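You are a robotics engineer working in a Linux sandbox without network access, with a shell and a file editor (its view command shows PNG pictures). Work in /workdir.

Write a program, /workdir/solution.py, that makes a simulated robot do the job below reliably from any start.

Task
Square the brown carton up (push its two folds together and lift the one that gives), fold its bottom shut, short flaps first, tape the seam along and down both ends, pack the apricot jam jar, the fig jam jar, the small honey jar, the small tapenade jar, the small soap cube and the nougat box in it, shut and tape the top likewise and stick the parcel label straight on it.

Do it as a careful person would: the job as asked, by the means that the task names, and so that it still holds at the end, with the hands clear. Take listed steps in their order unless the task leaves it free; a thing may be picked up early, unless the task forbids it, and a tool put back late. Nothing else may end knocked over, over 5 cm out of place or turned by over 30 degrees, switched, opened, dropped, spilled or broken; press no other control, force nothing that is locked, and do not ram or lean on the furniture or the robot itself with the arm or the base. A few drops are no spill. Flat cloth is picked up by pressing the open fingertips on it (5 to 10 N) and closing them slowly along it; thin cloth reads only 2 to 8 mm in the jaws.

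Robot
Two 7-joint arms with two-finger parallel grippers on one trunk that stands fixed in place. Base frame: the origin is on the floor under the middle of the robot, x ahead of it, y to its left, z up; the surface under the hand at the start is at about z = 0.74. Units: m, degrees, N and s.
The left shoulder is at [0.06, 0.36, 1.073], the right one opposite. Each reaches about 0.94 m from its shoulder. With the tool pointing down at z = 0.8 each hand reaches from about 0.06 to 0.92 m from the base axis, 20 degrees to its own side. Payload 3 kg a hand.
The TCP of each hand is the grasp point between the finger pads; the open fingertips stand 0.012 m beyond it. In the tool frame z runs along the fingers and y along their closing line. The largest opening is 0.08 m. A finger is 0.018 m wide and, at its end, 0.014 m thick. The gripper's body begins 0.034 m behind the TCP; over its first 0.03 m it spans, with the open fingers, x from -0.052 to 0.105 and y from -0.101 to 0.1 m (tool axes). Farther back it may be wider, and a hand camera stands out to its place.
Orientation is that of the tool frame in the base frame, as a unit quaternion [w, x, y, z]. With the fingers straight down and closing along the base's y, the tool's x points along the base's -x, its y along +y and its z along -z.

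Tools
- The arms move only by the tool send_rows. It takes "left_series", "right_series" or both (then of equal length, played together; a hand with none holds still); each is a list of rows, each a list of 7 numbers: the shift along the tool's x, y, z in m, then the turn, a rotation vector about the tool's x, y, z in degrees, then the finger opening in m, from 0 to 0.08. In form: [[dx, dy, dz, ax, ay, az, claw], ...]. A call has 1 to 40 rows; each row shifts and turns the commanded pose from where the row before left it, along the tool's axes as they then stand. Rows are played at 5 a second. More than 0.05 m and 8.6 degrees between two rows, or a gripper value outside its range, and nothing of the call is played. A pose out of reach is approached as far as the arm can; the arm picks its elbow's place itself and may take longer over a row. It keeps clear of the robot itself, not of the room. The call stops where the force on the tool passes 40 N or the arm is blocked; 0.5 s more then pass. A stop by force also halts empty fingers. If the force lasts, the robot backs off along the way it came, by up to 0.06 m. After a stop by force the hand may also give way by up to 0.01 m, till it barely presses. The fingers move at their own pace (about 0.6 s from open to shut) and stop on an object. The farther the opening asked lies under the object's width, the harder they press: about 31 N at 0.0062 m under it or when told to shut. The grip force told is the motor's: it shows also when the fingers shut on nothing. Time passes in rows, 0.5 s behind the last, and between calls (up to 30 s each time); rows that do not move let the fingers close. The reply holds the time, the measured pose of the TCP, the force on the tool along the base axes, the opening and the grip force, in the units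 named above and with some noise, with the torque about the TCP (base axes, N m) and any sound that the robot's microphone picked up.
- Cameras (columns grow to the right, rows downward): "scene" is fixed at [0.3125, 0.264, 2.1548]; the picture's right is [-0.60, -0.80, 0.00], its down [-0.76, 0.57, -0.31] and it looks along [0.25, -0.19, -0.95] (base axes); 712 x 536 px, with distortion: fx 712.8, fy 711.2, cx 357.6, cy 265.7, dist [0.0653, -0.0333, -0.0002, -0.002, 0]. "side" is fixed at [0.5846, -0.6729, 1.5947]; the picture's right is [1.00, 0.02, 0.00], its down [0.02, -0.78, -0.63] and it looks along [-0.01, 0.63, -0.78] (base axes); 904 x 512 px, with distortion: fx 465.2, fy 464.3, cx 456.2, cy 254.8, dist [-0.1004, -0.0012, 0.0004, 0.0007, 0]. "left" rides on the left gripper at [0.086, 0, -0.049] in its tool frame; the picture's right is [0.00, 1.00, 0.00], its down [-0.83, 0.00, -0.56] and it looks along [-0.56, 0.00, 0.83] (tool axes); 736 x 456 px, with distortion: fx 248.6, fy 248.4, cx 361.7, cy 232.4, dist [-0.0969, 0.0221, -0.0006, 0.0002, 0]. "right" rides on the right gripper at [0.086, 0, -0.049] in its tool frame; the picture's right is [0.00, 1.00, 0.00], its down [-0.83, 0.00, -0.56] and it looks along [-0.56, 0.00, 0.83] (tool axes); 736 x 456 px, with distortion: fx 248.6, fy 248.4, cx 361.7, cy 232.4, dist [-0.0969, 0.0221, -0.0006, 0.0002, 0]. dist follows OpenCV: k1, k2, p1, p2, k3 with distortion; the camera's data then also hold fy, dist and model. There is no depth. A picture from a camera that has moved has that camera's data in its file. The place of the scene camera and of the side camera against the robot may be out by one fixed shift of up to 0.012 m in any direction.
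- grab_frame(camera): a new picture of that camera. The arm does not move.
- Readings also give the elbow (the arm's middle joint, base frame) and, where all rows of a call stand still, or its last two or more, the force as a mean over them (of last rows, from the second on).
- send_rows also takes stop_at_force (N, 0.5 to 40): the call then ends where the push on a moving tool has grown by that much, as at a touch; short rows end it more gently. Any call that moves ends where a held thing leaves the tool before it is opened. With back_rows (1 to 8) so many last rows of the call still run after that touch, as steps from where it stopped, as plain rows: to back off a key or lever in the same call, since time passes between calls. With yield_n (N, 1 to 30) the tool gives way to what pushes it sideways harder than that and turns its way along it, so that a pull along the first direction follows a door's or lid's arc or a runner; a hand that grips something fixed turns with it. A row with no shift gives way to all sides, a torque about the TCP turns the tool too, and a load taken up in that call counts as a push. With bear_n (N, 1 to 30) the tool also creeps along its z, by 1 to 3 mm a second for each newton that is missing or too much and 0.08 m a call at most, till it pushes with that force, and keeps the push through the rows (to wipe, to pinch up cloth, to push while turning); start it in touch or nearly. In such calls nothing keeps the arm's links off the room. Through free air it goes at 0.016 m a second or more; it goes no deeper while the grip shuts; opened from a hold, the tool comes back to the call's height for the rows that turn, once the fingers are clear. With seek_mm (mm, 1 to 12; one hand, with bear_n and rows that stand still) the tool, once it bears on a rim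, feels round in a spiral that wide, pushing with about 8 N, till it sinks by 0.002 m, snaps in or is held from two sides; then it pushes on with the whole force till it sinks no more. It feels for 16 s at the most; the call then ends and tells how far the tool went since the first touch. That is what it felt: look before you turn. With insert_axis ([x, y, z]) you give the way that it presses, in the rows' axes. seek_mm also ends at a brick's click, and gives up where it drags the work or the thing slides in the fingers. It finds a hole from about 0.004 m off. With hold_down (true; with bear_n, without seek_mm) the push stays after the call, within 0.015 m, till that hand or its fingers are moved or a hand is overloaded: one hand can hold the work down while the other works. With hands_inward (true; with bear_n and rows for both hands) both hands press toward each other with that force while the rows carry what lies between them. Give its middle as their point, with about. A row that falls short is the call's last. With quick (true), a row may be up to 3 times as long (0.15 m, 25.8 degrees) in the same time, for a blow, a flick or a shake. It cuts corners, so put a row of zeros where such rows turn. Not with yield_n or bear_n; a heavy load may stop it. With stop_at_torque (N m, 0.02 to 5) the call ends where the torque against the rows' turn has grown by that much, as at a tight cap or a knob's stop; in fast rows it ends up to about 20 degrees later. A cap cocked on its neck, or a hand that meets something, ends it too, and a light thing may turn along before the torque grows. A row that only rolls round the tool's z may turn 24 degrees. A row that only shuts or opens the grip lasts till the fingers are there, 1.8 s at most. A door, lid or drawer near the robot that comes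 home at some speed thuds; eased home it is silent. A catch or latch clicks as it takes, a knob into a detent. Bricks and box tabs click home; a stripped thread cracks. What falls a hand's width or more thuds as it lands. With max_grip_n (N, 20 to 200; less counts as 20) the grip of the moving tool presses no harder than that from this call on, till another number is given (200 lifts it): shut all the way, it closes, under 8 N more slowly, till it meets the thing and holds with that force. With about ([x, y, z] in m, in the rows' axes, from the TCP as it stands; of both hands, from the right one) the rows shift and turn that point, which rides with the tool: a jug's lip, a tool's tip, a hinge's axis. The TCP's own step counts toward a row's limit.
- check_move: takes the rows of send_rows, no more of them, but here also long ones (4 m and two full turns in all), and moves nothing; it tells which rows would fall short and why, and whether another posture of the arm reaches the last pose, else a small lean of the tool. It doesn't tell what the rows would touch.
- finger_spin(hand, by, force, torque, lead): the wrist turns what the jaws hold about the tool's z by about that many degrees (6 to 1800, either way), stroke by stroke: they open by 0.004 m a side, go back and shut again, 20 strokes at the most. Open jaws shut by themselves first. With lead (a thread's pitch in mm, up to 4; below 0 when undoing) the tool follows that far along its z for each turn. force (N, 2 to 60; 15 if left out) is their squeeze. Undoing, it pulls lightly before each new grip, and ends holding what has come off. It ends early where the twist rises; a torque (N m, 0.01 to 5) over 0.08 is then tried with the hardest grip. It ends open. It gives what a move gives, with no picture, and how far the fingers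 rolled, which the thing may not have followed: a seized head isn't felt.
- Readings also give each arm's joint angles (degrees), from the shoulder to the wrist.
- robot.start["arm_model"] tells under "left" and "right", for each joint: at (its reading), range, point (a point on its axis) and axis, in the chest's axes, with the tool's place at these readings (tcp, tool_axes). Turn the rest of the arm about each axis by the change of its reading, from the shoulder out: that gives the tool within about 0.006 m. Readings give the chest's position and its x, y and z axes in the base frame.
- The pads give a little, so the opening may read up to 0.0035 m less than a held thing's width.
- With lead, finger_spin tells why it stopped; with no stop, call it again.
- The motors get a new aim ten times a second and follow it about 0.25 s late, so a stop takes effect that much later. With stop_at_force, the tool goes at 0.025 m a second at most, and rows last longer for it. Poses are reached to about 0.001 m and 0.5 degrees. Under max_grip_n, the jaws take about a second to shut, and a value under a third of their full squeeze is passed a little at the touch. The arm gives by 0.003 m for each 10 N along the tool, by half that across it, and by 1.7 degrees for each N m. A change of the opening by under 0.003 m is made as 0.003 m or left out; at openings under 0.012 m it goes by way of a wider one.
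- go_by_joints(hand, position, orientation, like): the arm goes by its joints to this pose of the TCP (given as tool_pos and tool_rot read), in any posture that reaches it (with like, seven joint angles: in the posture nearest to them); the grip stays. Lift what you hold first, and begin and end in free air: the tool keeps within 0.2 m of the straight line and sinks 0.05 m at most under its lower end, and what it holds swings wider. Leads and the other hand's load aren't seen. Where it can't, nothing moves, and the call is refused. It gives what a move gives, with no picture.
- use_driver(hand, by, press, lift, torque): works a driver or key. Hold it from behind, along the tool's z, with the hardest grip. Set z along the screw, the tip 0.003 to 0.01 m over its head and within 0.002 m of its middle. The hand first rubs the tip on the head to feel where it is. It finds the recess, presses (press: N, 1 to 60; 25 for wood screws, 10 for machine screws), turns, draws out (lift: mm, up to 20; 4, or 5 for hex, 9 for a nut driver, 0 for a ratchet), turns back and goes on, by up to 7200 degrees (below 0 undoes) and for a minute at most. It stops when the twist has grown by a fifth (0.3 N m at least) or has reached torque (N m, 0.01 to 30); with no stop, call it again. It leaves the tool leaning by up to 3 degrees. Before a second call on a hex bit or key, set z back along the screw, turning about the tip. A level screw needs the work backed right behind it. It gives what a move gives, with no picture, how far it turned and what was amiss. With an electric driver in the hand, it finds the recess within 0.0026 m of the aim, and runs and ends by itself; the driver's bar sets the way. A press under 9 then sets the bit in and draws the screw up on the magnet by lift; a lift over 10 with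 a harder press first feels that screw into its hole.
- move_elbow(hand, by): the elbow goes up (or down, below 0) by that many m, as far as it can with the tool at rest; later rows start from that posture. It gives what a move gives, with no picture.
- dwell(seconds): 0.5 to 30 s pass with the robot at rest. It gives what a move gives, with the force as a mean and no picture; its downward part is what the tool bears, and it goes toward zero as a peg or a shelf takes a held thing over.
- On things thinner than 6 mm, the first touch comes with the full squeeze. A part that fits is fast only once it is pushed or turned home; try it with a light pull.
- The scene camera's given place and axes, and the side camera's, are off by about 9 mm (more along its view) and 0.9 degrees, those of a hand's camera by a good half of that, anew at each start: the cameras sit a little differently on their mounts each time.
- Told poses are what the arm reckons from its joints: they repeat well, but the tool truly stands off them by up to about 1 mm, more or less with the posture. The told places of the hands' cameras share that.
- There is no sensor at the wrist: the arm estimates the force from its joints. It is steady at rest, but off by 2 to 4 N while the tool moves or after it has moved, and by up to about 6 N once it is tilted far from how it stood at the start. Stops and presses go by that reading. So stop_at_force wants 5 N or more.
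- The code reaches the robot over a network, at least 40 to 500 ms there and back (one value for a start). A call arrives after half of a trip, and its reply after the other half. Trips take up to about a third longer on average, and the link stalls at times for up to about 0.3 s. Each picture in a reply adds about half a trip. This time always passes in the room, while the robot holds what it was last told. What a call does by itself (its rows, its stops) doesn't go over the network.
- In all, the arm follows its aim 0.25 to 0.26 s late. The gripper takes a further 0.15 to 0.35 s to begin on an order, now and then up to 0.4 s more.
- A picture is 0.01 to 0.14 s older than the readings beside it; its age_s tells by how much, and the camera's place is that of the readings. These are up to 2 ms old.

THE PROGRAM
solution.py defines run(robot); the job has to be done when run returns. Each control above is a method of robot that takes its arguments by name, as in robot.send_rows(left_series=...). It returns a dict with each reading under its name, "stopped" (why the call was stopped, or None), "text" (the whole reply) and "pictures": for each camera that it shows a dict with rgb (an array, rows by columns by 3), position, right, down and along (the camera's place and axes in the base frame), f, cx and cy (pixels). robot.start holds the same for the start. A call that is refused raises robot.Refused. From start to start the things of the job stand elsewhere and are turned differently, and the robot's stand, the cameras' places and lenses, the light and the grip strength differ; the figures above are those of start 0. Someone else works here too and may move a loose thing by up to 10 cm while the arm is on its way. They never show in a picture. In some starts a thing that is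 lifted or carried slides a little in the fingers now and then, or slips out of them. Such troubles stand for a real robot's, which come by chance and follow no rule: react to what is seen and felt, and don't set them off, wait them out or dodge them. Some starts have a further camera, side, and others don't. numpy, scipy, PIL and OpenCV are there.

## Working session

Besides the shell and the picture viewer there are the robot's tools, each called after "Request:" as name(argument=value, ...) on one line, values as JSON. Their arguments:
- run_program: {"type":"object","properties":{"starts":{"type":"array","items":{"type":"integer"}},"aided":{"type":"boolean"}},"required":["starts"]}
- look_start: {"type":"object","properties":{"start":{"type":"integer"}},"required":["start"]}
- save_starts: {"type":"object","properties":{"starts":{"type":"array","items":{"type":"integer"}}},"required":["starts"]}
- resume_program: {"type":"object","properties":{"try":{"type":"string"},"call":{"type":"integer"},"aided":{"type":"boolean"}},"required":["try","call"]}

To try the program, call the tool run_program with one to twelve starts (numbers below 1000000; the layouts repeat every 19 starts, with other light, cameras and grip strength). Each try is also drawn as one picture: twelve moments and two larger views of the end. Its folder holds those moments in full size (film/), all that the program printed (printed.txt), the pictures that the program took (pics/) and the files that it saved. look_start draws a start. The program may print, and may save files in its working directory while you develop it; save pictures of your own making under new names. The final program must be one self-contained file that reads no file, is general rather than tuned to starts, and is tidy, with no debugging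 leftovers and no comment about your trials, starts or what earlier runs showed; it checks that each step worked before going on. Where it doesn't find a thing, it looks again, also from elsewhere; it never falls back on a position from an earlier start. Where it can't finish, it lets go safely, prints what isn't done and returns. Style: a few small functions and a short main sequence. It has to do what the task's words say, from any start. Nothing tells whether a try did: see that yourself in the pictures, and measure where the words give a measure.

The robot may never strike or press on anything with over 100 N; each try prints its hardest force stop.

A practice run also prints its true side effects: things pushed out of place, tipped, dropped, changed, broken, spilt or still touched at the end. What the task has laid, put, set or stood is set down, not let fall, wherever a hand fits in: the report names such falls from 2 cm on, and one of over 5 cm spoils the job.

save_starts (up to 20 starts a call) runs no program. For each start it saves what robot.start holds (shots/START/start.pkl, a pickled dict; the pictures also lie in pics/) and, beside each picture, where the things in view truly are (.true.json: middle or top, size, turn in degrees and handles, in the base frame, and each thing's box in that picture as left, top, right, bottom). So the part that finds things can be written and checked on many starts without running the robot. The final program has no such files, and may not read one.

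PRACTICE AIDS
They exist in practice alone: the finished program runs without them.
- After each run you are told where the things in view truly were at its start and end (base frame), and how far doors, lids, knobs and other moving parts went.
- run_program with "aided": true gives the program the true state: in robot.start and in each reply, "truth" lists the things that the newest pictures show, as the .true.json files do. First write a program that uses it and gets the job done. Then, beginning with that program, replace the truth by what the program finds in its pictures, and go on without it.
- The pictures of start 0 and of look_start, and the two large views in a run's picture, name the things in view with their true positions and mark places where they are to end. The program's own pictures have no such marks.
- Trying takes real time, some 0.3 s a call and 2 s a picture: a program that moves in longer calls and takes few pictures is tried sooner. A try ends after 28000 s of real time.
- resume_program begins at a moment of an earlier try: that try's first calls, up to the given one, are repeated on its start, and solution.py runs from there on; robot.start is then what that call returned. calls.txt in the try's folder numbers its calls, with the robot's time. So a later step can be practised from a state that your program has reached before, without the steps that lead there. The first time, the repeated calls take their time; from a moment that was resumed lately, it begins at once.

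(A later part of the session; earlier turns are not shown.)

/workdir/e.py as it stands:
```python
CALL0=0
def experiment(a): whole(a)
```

View /workdir/v/m.png

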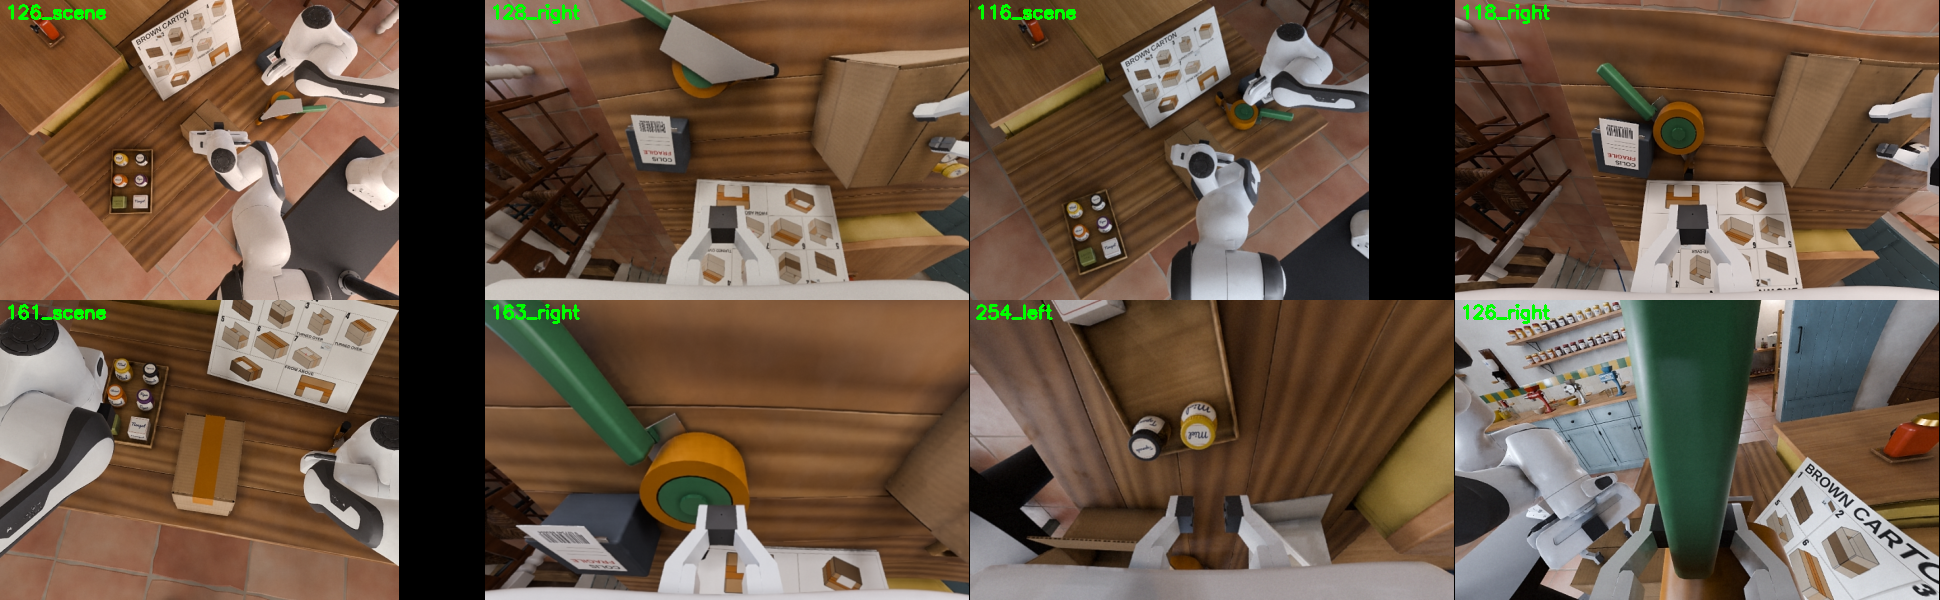

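```bash
cd /workdir; wc -l src/*.py e.py; cat src/a_core.py
```

```text
  163 src/a_core.py
  421 src/c_box.py
  143 src/y_dev.py
    2 e.py
  729 total
"""Erect a carton, tape its bottom, pack six goods, tape its top and label it."""
from collections import namedtuple

import cv2
import numpy as np
from scipy.optimize import least_squares
from scipy.spatial.transform import Rotation

X, Y, Z = np.eye(3)
HANDS = ('left', 'right')
SIDES = {'left': Y, 'right': -Y}
TABLE = 0.74


class Failed(Exception):
    """A step did not work and cannot be put right."""


# ---------------------------------------------------------------- geometry

def vec(*values):
    return np.array(values, float)


def unit(v):
    return np.asarray(v, float) / np.linalg.norm(v)


def sin(degrees):
    return np.sin(np.radians(degrees))


def cos(degrees):
    return np.cos(np.radians(degrees))


def turn(axis, degrees):
    return Rotation.from_rotvec(unit(axis) * np.radians(degrees)).as_matrix()


def frame(z, x):
    return np.column_stack([x, np.cross(z, x), z])


def down(yaw=0.0):
    """Fingers straight down; at yaw 0 the camera is on the robot's side."""
    return turn(Z, yaw) @ frame(-Z, -X)


def lean(side, degrees, camera=1):
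    """Hand leaning toward `side`, its camera on the upper (1) or lower (-1) side."""
    return frame(-side * sin(degrees) - Z * cos(degrees),
                 camera * (Z * sin(degrees) - side * cos(degrees)))


def touch(point, normal, rot, claw, gap=0.0):
    """Hand pose whose fingertips stand `gap` off the plane through `point`."""
    reach = abs(rot[:, 0] @ normal) * 0.009 + abs(rot[:, 1] @ normal) * (claw / 2 + 0.014)
    return point + (gap + reach) * normal - 0.012 * rot[:, 2], rot, claw


# ---------------------------------------------------------------- motion

class Arms:
    """Moves both hands through waypoints (position, rotation, opening); None keeps a value."""

    def __init__(self, robot):
        self.robot, self.reading = robot, robot.start
        self.aim = {h: self.pose(h) for h in HANDS}
        self.claw = {h: min(0.08, max(0.0, self.width(h))) for h in HANDS}
        self.heard = ''

    def pose(self, hand):
        w, x, y, z = self.reading[hand + '_tool_rot']
        return vec(*self.reading[hand + '_tool_pos']), Rotation.from_quat([x, y, z, w]).as_matrix()

    def width(self, hand):
        return self.reading[hand + '_width']

    def rows(self, paths, step, twist):
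        rows = {h: [] for h in paths}
        for k in range(max(map(len, paths.values()))):
            legs, count = {}, 1
            for hand, path in paths.items():
                old = (*self.aim[hand], self.claw[hand])
                asked = (*(path[k] if k < len(path) else ()), None, None, None)
                pos, rot, claw = (o if a is None else a for o, a in zip(old, asked))
                spin = Rotation.from_matrix(old[1].T @ rot).as_rotvec()
                legs[hand] = old[1], pos - old[0], spin, claw
                size = max(np.linalg.norm(pos - old[0]) / step, np.degrees(np.linalg.norm(spin)) / twist)
                count = max(count, int(np.ceil(size - 1e-6)))
                self.aim[hand], self.claw[hand] = (pos, rot), claw
            for hand, (rot, shift, spin, claw) in legs.items():
                for i in range(count):
                    axes = rot @ Rotation.from_rotvec(spin * i / count).as_matrix()
                    rows[hand].append(np.r_[axes.T @ shift / count, np.degrees(spin) / count, claw].tolist())
        return rows

    def move(self, paths, step=0.04, twist=8.0, **options):
        """Plays the paths; returns True where a stop that was asked for ended them."""
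        paths = {h: p if isinstance(p, list) else [p] for h, p in paths.items()}
        rows = self.rows(paths, step, twist)
        for first in range(0, len(rows[next(iter(rows))]), 40):
            series = {h + '_series': r[first:first + 40] for h, r in rows.items()}
            self.reading = self.robot.send_rows(**series, **options)
            text, stopped = self.reading['text'], self.reading['stopped']
            self.heard += ' '.join(line for line in text.splitlines() if line.startswith('heard'))
            if stopped or 'out of reach' in text:
                self.aim.update({h: self.pose(h) for h in paths})
                if stopped and 'stop_at_force' in options:
                    return True
                raise Failed(stopped or 'a pose was out of reach')
        return False

    def follow(self, steps, step=0.04, twist=8.0):
        self.move({h: [poses[h] for poses in steps] for h in HANDS}, step, twist)

    def go(self, hand, pos=None, rot=None, claw=None, **options):
        return self.move({hand: (pos, rot, claw)}, **options)

    def shift(self, hand, by, **options):
        return self.go(hand, self.aim[hand][0] + by, **options)

    def grip(self, hand, claw):
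        self.move({hand: [(None, None, claw), (), (), ()]})
        return self.width(hand)

    def park(self, spots):
        """Brings the hands up to the spots, fingers down and open, and the arms into their usual posture."""
        paths = {}
        for hand, spot in spots.items():
            pos, rot = self.aim[hand]
            paths[hand] = [(vec(*pos[:2], max(pos[2], min(pos[2] + 0.06, spot[2]))),)]
            if rot[0, 0] > 0.5:
                paths[hand].append((spot, lean(SIDES[hand], 0, -1)))
            paths[hand].append((spot, down(), 0.08))
        self.move(paths)
        for hand in spots:
            self.posture(hand, (15, -15, 0, 135, 0, 60, 15))

    def posture(self, hand, joints, pos=None, rot=None):
        """Brings the arm into the posture nearest to these joint angles, with the hand where it is or at a new pose."""
        if pos is not None:
            self.aim[hand] = pos, rot
        elif np.abs(vec(*self.reading[hand + '_joint angles']) - joints).max() < 50:
            return
        pos, rot = self.aim[hand]
        self.reading = self.robot.go_by_joints(hand=hand, position=pos.tolist(), like=list(joints),
                                               orientation=np.roll(Rotation.from_matrix(rot).as_quat(), 1).tolist())
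        dbg('posture '+hand,1,hand[0])

    def home(self, *hands):
        self.park({h: vec(0.45, 0, 1.08) + 0.28 * SIDES[h] for h in hands or HANDS})

    def wait(self, seconds):
        self.reading = self.robot.dwell(seconds=seconds)

    def lag(self, hand):
        """How far the hand is held back from its aim: about 0.45 mm for each newton."""
        return self.pose(hand)[0] - self.aim[hand][0]

    def look(self, camera):
        return self.robot.grab_frame(camera=camera)['pictures'][camera]
```

```bash
cd /workdir; cat src/c_box.py
```

```text
# ---------------------------------------------------------------- squaring and turning the carton

FLAP = 0.07
HALF_LONG, HALF_WIDE = 0.1015, 0.0715      # centre to the middle of a wall
ON_FLAPS, ON_BOTTOM = 0.1665, 0.098        # height of the shut upper face


class Box(namedtuple('Box', 'x y yaw height')):
    """The carton standing on the table; `along` is the direction of its seam."""

    @property
    def along(self):
        return turn(Z, self.yaw) @ X

    @property
    def across(self):
        return turn(Z, self.yaw) @ Y

    def at(self, along=0.0, across=0.0, up=0.0):
        return vec(self.x, self.y, TABLE + self.height + up) + along * self.along + across * self.across

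    def hinge(self, side):
        if abs(side @ self.along) > 0.5:
            return self.at(up=-0.0045) + HALF_LONG * side
        return self.at(up=-0.0015) + HALF_WIDE * side


def arc(first, last, step=15.0):
    return np.linspace(first, last, int(np.ceil(np.abs(last - first).max() / step)) + 1)


def raised(poses, by):
    return {h: (p[0] + by * Z, *p[1:]) for h, p in poses.items()}


def at_folds(x, y, yaw, squeeze, angle=2, leans=(12, 12), press=0.0):
    """Both hands at the folds of the carton, which lies flat around (x, y) and is opened by `angle`."""
    u = turn(Z, yaw) @ X
    fixed = vec(x, y, TABLE + 0.006) - (0.17 - squeeze) * u
    gives = (vec(x, y, TABLE + 0.0078 + 0.14 * sin(angle) - press)
             + (0.03 + 0.14 * cos(angle) + 0.003 * sin(angle) - squeeze) * u)
    left, right = lean(-u, -leans[0], -1), lean(u, -leans[1], -1)
    return {'left': (fixed + left @ vec(0.009, 0, -0.0075), left, 0.05),
            'right': (gives + right @ vec(0.009, 0, -0.001), right, 0.05)}


def free_place(wanted, outline, things, xs, ys):
    """The place near `wanted` where the outline keeps clear of the things (x, y, radius)."""
    def merit(place):
        room = (np.linalg.norm((place + outline)[:, None] - things[:, :2], axis=2) - things[:, 2]).min()
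        return min(room, 0.02) - 0.05 * np.linalg.norm(place - wanted[:2])
    best = max((vec(x, y) for x in xs for y in ys), key=merit)
    print('room', best, merit(best) + 0.05 * np.linalg.norm(best - wanted[:2]))
    return best


def flat_outline(yaw):
    """The flat carton with both hands at its folds."""
    return np.array([(u, v) for u in np.linspace(-0.17, 0.17, 7) for v in (-0.118, 0.118)]
                    + [(u, v) for u in (-0.205, 0.205) for v in np.linspace(-0.1, 0.1, 5)]) @ turn(Z, yaw)[:2, :2].T


def drag_flat(arms, flat, place):
    """Presses on the middle of the flat carton and draws it to `place`."""
    hand, height = 'left' if flat[1] > 0 else 'right', TABLE + 0.0185
    arms.move({hand: [(vec(*flat[:2], height + 0.1), down(), 0.08), (vec(*flat[:2], height + 0.01),)]})
    arms.move({hand: [(vec(*flat[:2], height - 0.003),), (vec(*place, height - 0.003),)]}, 0.01)
    dbg('pulled')
    arms.shift(hand, 0.1 * Z)


def slide_flat(arms, flat, place):
    """Takes the flat carton by its folds and slides it to `place`, its folds left and right."""
    arms.follow([raised(at_folds(*flat, -0.012), 0.1)])
    arms.follow([at_folds(*flat, -0.012)], 0.02)
    arms.follow([at_folds(*flat, 0.002)], 0.005)
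    dbg('folds', 1)
    arms.follow([at_folds(*pose, 0.002) for pose in np.linspace(flat, (*place, -90), 7)], 0.015, 4)
    dbg('slid', 1)


def square_up(arms, place):
    """Pushes the folds together, lifts the one that gives and bends the tube past square."""
    x, y = place

    def opened(angle, shift=0.105, squeeze=0.003, left=-15):
        back = max(0.0, 0.0273 - 0.0655 / np.tan(np.radians(angle)))       # the wall meets the left hand's body
        press = np.interp(angle, (50, 85, 100, 150), (0, 0.008, 0.008, 0.003))
        leans = left, np.interp(angle, (30, 45, 85), (12, 25, 40))
        poses = at_folds(x, y - shift, -90, squeeze, angle, leans, press)
        poses['left'] = (poses['left'][0] + back * Y + 0.0055 * (left < 0) * Z, *poses['left'][1:])
        return poses

    arms.follow([at_folds(x, y, -90, 0.003), raised(at_folds(x, y, -90, 0.003), 0.02)]
                + [raised(at_folds(x, y, -90, s, leans=(-2, -2)), 0.02) for s in (0.003, 0.009)], 0.003, 4)
    dbg('air')
    arms.follow([opened(20, 0, 0.006, 10), opened(30, 0, 0.004, 10), opened(38, 0, 0.004, 10)], 0.007)
    dbg('38')
    arms.follow([opened(38, 0.05, 0.004, 8), opened(45, 0.105, 0.004, 0)], 0.012)
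    dbg('45')
    arms.follow([opened(55, squeeze=0.004)], 0.004)
    dbg('55')
    for aa in ((65,75),(85,93,100)):
        arms.follow([opened(a) for a in aa], 0.008); dbg(aa[-1])
    arms.move({'left': [(arms.aim['left'][0] + 0.01 * Y + 0.03 * Z,), (arms.aim['left'][0] + 0.14 * Y + 0.2 * Z,)]})
    arms.move({'right': [opened(a, squeeze=0.002)['right'] for a in arc(107, 137, 6)]}, 0.012)
    arms.wait(8)                                    # the creases take a while to set
    dbg('overbent')
    arms.move({'right': [opened(a, squeeze=0)['right'] for a in arc(130, 80, 10)]}, 0.012)
    arms.shift('right', vec(0, -0.02, 0.08), step=0.02)
    dbg('rest')
    return x, y - 0.02


def stand_up(arms, flap, height, place):
    """Pinches the upper flap, whose edge is at `flap`, and stands the carton with that flap on top at `place`."""
    level, halfway = frame(X, -Y), turn(Y, 45) @ frame(X, -Y)
    grasp, end = flap + 0.025 * X, vec(*place, TABLE + height + 0.0685 - 0.025)
    arms.move({'right': [(grasp - 0.03 * X + 0.12 * Z, frame(-Z, -Y), 0.05),
                         (grasp - 0.06 * X + 0.08 * Z, halfway), (grasp - 0.05 * X, level)]})
    arms.go('right', grasp, step=0.015)
    arms.grip('right', 0.0)
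    dbg('pinched',1)
    arms.move({'right': [(vec(*grasp[:2], 1.0),), (vec(*(grasp + end)[:2] / 2, 1.03), halfway),
                         (vec(*place, 1.0), frame(-Z, -Y)), (end + 0.02 * Z,)]}, 0.025, 6)
    dbg('above',1)
    arms.go('right', end, step=0.006)
    dbg('set')
    arms.grip('right', 0.03)
    arms.shift('right', 0.08 * Z)


def swing_round(arms, box, place):
    """Pinches the far long flap and turns the standing carton till its seam points ahead."""
    side = box.across * np.sign(box.across[0])
    grasp, end = box.hinge(side) + (FLAP - 0.025) * Z, Box(*place, 0, box.height)
    rot = frame(-Z, np.cross(side, Z))
    arms.move({'right': [(grasp + 0.08 * Z, rot, 0.04), (grasp,)]}, 0.03)
    arms.grip('right', 0.0)
    dbg('pinched')
    target = end.hinge(-Y) + (FLAP - 0.025) * Z
    arms.move({'right': [(grasp + 0.01 * Z,), (target + 0.01 * Z, down(0)), (target,)]}, 0.01, 6)
    arms.grip('right', 0.03)
    arms.shift('right', 0.08 * Z)
    dbg('swung')
    return end


def tip_over(arms, box, place):
    """Takes the carton between both hands and stands it on an end, open toward the robot; its bottom is at `place`."""
    def poses(corner, roll, gap, yaw=0.0):
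        rot = turn(Z, yaw) @ turn(Y, roll - 50)
        return {h: (corner + rot @ (s * (0.0835 + gap) - 0.024 * Z), rot @ lean(s, 8, -1), 0.024)
                for h, s in SIDES.items()}

    start, end = box.at(-0.103), vec(*place, TABLE + 0.206)
    arms.follow([poses(start + 0.12 * Z, 50, 0.08, box.yaw), poses(start + 0.06 * Z, 0, 0.06, box.yaw)])
    dbg('pre',1)
    for hand in HANDS:
        arms.posture(hand, (7, 16, 36, 137, -107, 41, 46))
    dbg('pre',1)
    arms.follow([poses(start + 0.02 * Z, 0, 0.02, box.yaw), poses(start, 0, 0.012, box.yaw)])
    arms.follow([poses(start, 0, -0.004, box.yaw)], 0.004)
    dbg('squeezed',1)
    arms.follow([poses(start + (end - start) * r / 90 * (X + Y) + (0.206 * sin(r) + ON_FLAPS * (cos(r) - 1) + 0.02) * Z,
                       r, -0.004, box.yaw * (1 - r / 90)) for r in arc(0, 90)], 0.02, 5)
    dbg('rolled',1)
    arms.follow([poses(end, 90, -0.004), poses(end, 90, 0.015)], 0.005)
    arms.follow([poses(end + 0.1 * Z - 0.04 * X, 50, 0.06)])
    dbg('down')


# ---------------------------------------------------------------- flaps

def on_flap(box, side, angle, rot, claw, face=1, gap=0.0):
    """Pose that touches a flap's outer (1) or inner (-1) face. Angle 0 is upright, 90 shut."""
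    radius = np.interp(angle, (30, 70), (0.054, 0.04))
    tilt = np.degrees(np.arctan2(rot[:, 2] @ side, -rot[2, 2]))
    edge = box.hinge(side) + FLAP * (Z * cos(angle) - side * sin(angle))
    angle = max(angle, tilt) if face > 0 else min(angle, tilt)      # else its edge meets the finger's side
    outward, normal = Z * cos(angle) - side * sin(angle), face * (side * cos(angle) + Z * sin(angle))
    return touch(edge - (FLAP - radius) * outward, normal, rot, claw, gap + 0.0015)


def bend_pair(arms, box, left, first, last, leans, camera=-1):
    """Bends two opposite flaps, the left hand's toward `left`, to an angle and eases them back to rest.

    `leans` holds how far each hand leans outward at a flap that is spread and at one that is upright.
    """
    first, last = np.broadcast_to(first, 2), np.broadcast_to(last, 2)
    face = np.sign(last[0] - first[0])

    def poses(angles, gap=0.0):
        return {h: on_flap(box, s, a, lean(s, np.interp(a, (-50, 0), tilts), camera), 0.06, face, gap)
                for h, s, a, tilts in zip(HANDS, (left, -left), angles, leans)}
    arms.follow([raised(poses(first, 0.015), 0.07), poses(first, 0.015)])
    arms.follow([poses(a) for a in arc(first, last)], 0.01)
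    dbg('bent')
    arms.follow([poses(a) for a in arc(last, last - 60 * face)] + [raised(poses(last - 60 * face, 0.01), 0.08)], 0.02)


def on_seam(box, up, swing=45, lift=0):
    """Left hand with one finger on the left flap; swung round that finger, the other one comes onto the right flap."""
    side, fingers = turn(Z, swing) @ box.across, turn(Z, swing) @ box.along
    return touch(box.at(-0.008, 0.029, up) - 0.037 * fingers, Z, turn(side, lift) @ lean(side, 30, -1), 0.06)


def fold_long_flaps(arms, box):
    """Holds the short flaps down and folds the long ones over them; the left hand keeps them shut."""
    holder = lean(box.across, 20)

    def hold(up):
        return touch(box.at(across=0.0085, up=up), Z, holder, 0.08)

    def right(angle, gap=0.0):
        pos, rot, claw = on_flap(box, -box.across, angle, lean(-box.across, 70), 0.02, gap=gap)
        return pos + 0.03 * box.along, rot, claw

    def left(angle, gap=0.0):
        pos, rot, claw = on_flap(box, box.across, angle, lean(box.across, 30, -1), 0.06, gap=gap)
        return pos - 0.045 * box.along, rot, claw

    arms.move({'left': [(box.at(0, 0.1, 0.17), down(), 0.08), hold(0.1)],
               'right': [(box.at(0.03, -0.17, 0.12), down()), right(-30, 0.015)]})
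    arms.move({'left': [hold(0.05), hold(-0.0045)]}, 0.008)
    dbg('held',1)
    arms.move({'right': [right(a) for a in arc(-30, 60)]}, 0.008)
    dbg('right')
    arms.shift('left', -0.11 * holder[:, 2], step=0.02)
    arms.move({'left': [(box.at(-0.04, 0.16, 0.15), down()), (box.at(-0.04, 0.15, 0.13), left(0)[1]), left(-30, 0.015)]})
    arms.move({'left': [left(a) for a in arc(-30, 60)]}, 0.008)
    dbg('left',1)
    arms.follow([{'left': left(a), 'right': right(a)} for a in (75, 90)], 0.006)
    dbg('both')
    arms.move({'left': [on_seam(box, -0.001, swing, 5) for swing in arc(0, 45)] + [on_seam(box, -0.0045)]}, 0.008, 6)
    dbg('swung',1)
    arms.move({'right': [right(80), (box.at(0.03, -0.15, 0.12),)]}, 0.025)
    dbg('rest')


# ---------------------------------------------------------------- tape

ROLLER = vec(-0.188, -0.034, 0.0)       # the gun's roller, seen from the hand that holds it


def gun_pose(box, along, up, tilt):
    """Hand pose that puts the roller's axle there; `tilt` swings the handle toward the robot."""
    rot = turn(box.across, -tilt) @ frame(box.across, Z)
    return box.at(along, 0, up) - rot @ ROLLER, rot


def roll(arms, box, points, step=0.008, twist=4.0):
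    """Leads the roller through the points; returns how far it is then held back (along, up)."""
    arms.move({'right': [gun_pose(box, *p) for p in points]}, step, twist)
    (pos, rot), (aim, aim_rot) = arms.pose('right'), arms.aim['right']
    lag = pos - aim + (rot - aim_rot) @ ROLLER
    print('   roll', arms.robot.n, f0(points[-1][:2],1e3), '>', f0(lag[::2],1e4), 'w%.1f'%(1e3*arms.width('right')), f0(arms.reading['right_force'][::2]))
    return vec(lag @ box.along, lag[2], 0)


def press_roller(arms, box, point, way, give, free):
    """Moves the roller from `point` along `way` till the card holds it back by `give`; returns that aim."""
    width = arms.width('right')
    for _ in range(12):
        miss = np.linalg.norm(give) - (roll(arms, box, [point], 0.004) - free) @ unit(give)
        if miss < 0.0004 or arms.width('right') > width + 0.0004:       # or the handle begins to prise the fingers
            return point
        point = point + max(0.8 * miss, 0.001) * way
    raise Failed('the tape gun finds no card to press on')


def take_gun(arms, gun):
    grasp = vec(*gun[:2], TABLE + 0.029) + turn(Z, gun[2]) @ vec(-0.046, -0.016, 0)
    arms.move({'right': [(grasp + 0.25 * Z, down(gun[2]), 0.06), (grasp + 0.04 * Z,)]})
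    arms.go('right', grasp, step=0.015)
    arms.grip('right', 0.0)
    dbg('gun')
    arms.go('right', grasp + 0.03 * Z, step=0.01)
    dbg('gun up', 0, 'r')
    arms.go('right', grasp + 0.28 * Z, step=0.02)
    return grasp, down(gun[2])


def put_gun_back(arms, grasp, rot):
    arms.move({'right': [(vec(0.5, -0.2, 1.1), lean(-Y, 90)), (grasp + 0.25 * Z, rot), (grasp + 0.025 * Z,)]}, 0.02, 5)
    arms.go('right', grasp, step=0.006)
    arms.grip('right', 0.05)
    arms.shift('right', 0.25 * Z)


def run_tape(arms, box):
    """Rolls tape up the far wall, along the seam and down the near wall while the left hand holds the flaps."""
    end, tab, flank = 0.103, -0.052, lean(box.across, 45, -1)
    arms.go('right', gun_pose(box, end + 0.03, 0.08, -10)[0] - 0.12 * box.across, gun_pose(box, 0, 0, -10)[1], step=0.02, twist=5)
    eyes_snap('gun_held', 'right')
    roll(arms, box, [(end + 0.03, 0.06, -10), (end + 0.028, tab, -10)], 0.02)
    free = roll(arms, box, [(end + 0.022, tab, -10)])
    far = press_roller(arms, box, vec(end + 0.01, tab, -10), -X, vec(0.007, 0, 0), free)[0] - 0.001
    edge = far - 0.004
    roll(arms, box, [(far, -0.002, -10)])
    roll(arms, box, [(edge + 0.012 * cos(a), 0.014 * sin(a), -10) for a in (30, 60, 90)], 0.004)
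    up = press_roller(arms, box, vec(edge - 0.01, 0.011, -10), -Y, vec(0, 0.0028, 0), free)[1]
    roll(arms, box, [(end - 0.04, up, -5), (0.036, up, -5)])
    arms.move({'left': [on_seam(box, 0.004), touch(box.at(-0.02, 0.05, 0.004), Z, flank, 0.08),
                        touch(box.at(-0.02, 0.05, -0.004), Z, flank, 0.08)]}, 0.01, 6)
    dbg('flank', 0, 'l')
    edge = -end
    roll(arms, box, [(-0.017, up, 0), (-0.047, up, 20), (-0.072, up - 0.001, 40), (edge + 0.008, up - 0.001, 55)])
    roll(arms, box, [(edge - 0.004, up + 0.003, 62), (edge - 0.017, 0.012, 70), (edge - 0.026, -0.006, 78)], 0.004)
    free = roll(arms, box, [(edge - 0.021, -0.006, 78)], 0.004)
    near = press_roller(arms, box, vec(edge - 0.014, -0.006, 78), X, vec(-0.0028, -0.0022, 0), free)[0] + 0.001
    roll(arms, box, [(near, -0.03, 78)], 0.005)
    roll(arms, box, [(near, tab, 78)], 0.005)
    roll(arms, box, [(near, tab, 55)], twist=3)
    roll(arms, box, [(near - 0.001, tab, 46), (near - 0.001, tab, 36)], twist=3)
    roll(arms, box, [(near - 0.04, tab, 36), (near - 0.07, 0.03, 20)], 0.02)
    arms.move({'left': [(box.at(0, 0.1, 0.06),), (box.at(-0.05, 0.22, 0.2), lean(Y, 0, -1))]})


# ---------------------------------------------------------------- packing

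Good = namedtuple('Good', 'name width height grip slot')
GOODS = [Good('apricot jam jar', 0.049, 0.058, 0.017, (1, -1)), Good('fig jam jar', 0.049, 0.058, 0.017, (1, 1)),
         Good('small honey jar', 0.049, 0.058, 0.017, (-1, -1)), Good('small tapenade jar', 0.049, 0.058, 0.017, (-1, 1)),
         Good('small soap cube', 0.046, 0.045, 0.014, (0, -1)), Good('nougat box', 0.05, 0.04, 0.012, (0, 1))]


def pack(arms, box, good, at):
    """Takes one of the goods from `at` (x, y, yaw) and stands it in its slot."""
    end, row = good.slot
    yaw = -90 if end else (at[2] + 135) % 90 - 135
    held = lean(Y, -10 if row > 0 else 0, -1)       # lifts the camera clear of the left flap
    lift = good.height - good.grip + 0.012
    grasp = vec(*at[:2], TABLE + 0.005 + lift)
    arms.move({'left': [(vec(*at[:2], 0.93), turn(Z, yaw + 90) @ held, 0.066), (grasp + 0.07 * Z,)]})
    eyes_snap('good_near', 'left')
    arms.go('left', grasp + 0.03 * Z)
    arms.go('left', grasp, step=0.012)
    width = arms.grip('left', 0.02)
    dbg('got', 0, 'l')
    if width < 0.03:
        arms.grip('left', 0.066)
        arms.shift('left', 0.14 * Z)
        return False
    tilt = turn(Z, box.yaw) @ turn(Y, -15 * end)    # keeps the outer finger off the end wall
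    base = box.at(0.066 * end, 0.003 + 0.033 * row, 0.008 + 0.007 * abs(end) - box.height)
    target, rot = base + lift * tilt[:, 2], tilt @ held
    if not end:                                     # the hand is as long as the carton and stays above it
        target[2] = box.at(up=-0.033 + 0.003 * (row > 0))[2]
    arms.move({'left': [(vec(*at[:2], 0.94),), (vec(*target[:2], 0.94), rot), (target + 0.06 * Z,)]}, 0.025)
    eyes_snap('good_held', 'left')
    arms.go('left', target + 0.04 * Z)
    arms.go('left', target, step=0.008)
    dbg('in', 0, 'l')
    arms.grip('left', width + 0.008)
    arms.move({'left': [(target + 0.02 * tilt[:, 2],), (vec(*target[:2], 0.93),)]}, 0.02)
    return True


# ---------------------------------------------------------------- label

Pinch = namedtuple('Pinch', 'roll skew at_feeder at_carton')     # how the hand holds the label; the arm's postures
PINCHES = (Pinch(1, 35, (10, 18, -5, 140, -110, 50, 45), (45, 27, 9, 120, -70, 68, 25)),
           Pinch(-1, 8, (-25, 16, 3, 138, 115, 38, -55), (20, 20, 18, 130, -120, 25, -125)))
LABEL_AT = (-0.008, 0.028)


def on_label(pinch, bend, ahead, pitch, claw=0.0):
    """Hand pose, one finger above the other, that holds the label's end just behind the point where it bends."""
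    way = ahead * cos(pitch) - Z * sin(pitch)
    rot = frame(way, pinch.roll * np.cross(ahead, Z)) @ turn(Y, pinch.skew)
    return bend - 0.022 * way - 0.012 * rot[:, 2], rot, claw


def take_label(arms, label):
    """Pinches the end that overhangs the feeder and peels the label off."""
    ahead = turn(Z, label[2]) @ X
    pinch = PINCHES[int(label[2] - np.degrees(np.arctan2(label[1] + 0.36, label[0] - 0.06)) > 12)]
    bend = vec(*label[:2], TABLE + 0.0775) - 0.019 * ahead
    arms.move({'right': on_label(pinch, bend - 0.02 * ahead + 0.2 * Z, ahead, 90, 0.06)})
    arms.posture('right', pinch.at_feeder, *on_label(pinch, bend + 0.15 * Z, ahead, 35)[:2])
    arms.move({'right': on_label(pinch, bend - 0.04 * ahead + 0.028 * Z, ahead, 35, 0.06)})
    dbg(('near', pinch.roll), 1, 'r')
    eyes_snap('label_near', 'right')
    arms.move({'right': on_label(pinch, bend, ahead, 35, 0.06)}, 0.01)
    arms.grip('right', 0.0)
    dbg('pinched', 1, 'r')
    grasp = arms.aim['right'][0]
    arms.move({'right': [(grasp + 0.05 * Z + 0.018 * ahead,), (grasp + 0.13 * Z + 0.025 * ahead,), (grasp + 0.2 * Z,)]}, 0.008)
    eyes_snap('label_held', 'right')
    return pinch


def lay_label(arms, box, pinch):
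    """Sets the free end down, holds it there with the left hand and draws the finger out from under the other end."""
    def hold(along, up, claw=0.0):
        return on_label(pinch, box.at(LABEL_AT[0] + along, LABEL_AT[1], up), box.along, 40, claw)

    def press(along, up, tilt=0):
        return touch(box.at(LABEL_AT[0] + along, LABEL_AT[1], up), Z, lean(box.along, tilt, -1), 0.03)

    arms.posture('right', pinch.at_carton, *hold(0, 0.18)[:2])
    arms.move({'right': hold(0, 0.09)}, 0.02)
    dbg('over', 1, 'r')
    eyes_snap('label_over', 'right')
    arms.move({'right': [hold(-0.001, 0.049), hold(-0.011, 0.035), hold(-0.016, 0.02), hold(-0.018, 0.008)]}, 0.005)
    eyes_snap('label_down', 'right')
    arms.move({'left': [(box.at(0.05, 0.2, 0.17), lean(Y, 0, -1), 0.03), (box.at(0.1, 0.12, 0.14), lean(box.along, 20, -1)),
                        press(0.075, 0.06, 32), press(0.042, 0.012, 32)]})
    arms.move({'left': [press(0.042, -0.005, 32), ()]}, 0.005)
    dbg('pressing', 1)
    eyes_snap('label_pressed', 'right', 'left')
    arms.grip('right', 0.014)
    arms.move({'right': [hold(-0.045, 0.008, 0.014), hold(-0.07, 0.015, 0.014)]}, 0.005)
    dbg('out', 1)
    eyes_snap('label_out', 'right', 'left')
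    arms.move({'right': [hold(-0.08, 0.12, 0.014), (box.at(-0.1, -0.2, 0.2),)]})
    dabs = [press(along, up) for along in (0.012, -0.012, -0.032, -0.046) for up in (0.012, -0.005, -0.005, 0.012)]
    arms.move({'left': [press(0.042, 0.015, 32), press(0.012, 0.02)] + dabs}, 0.007)
```

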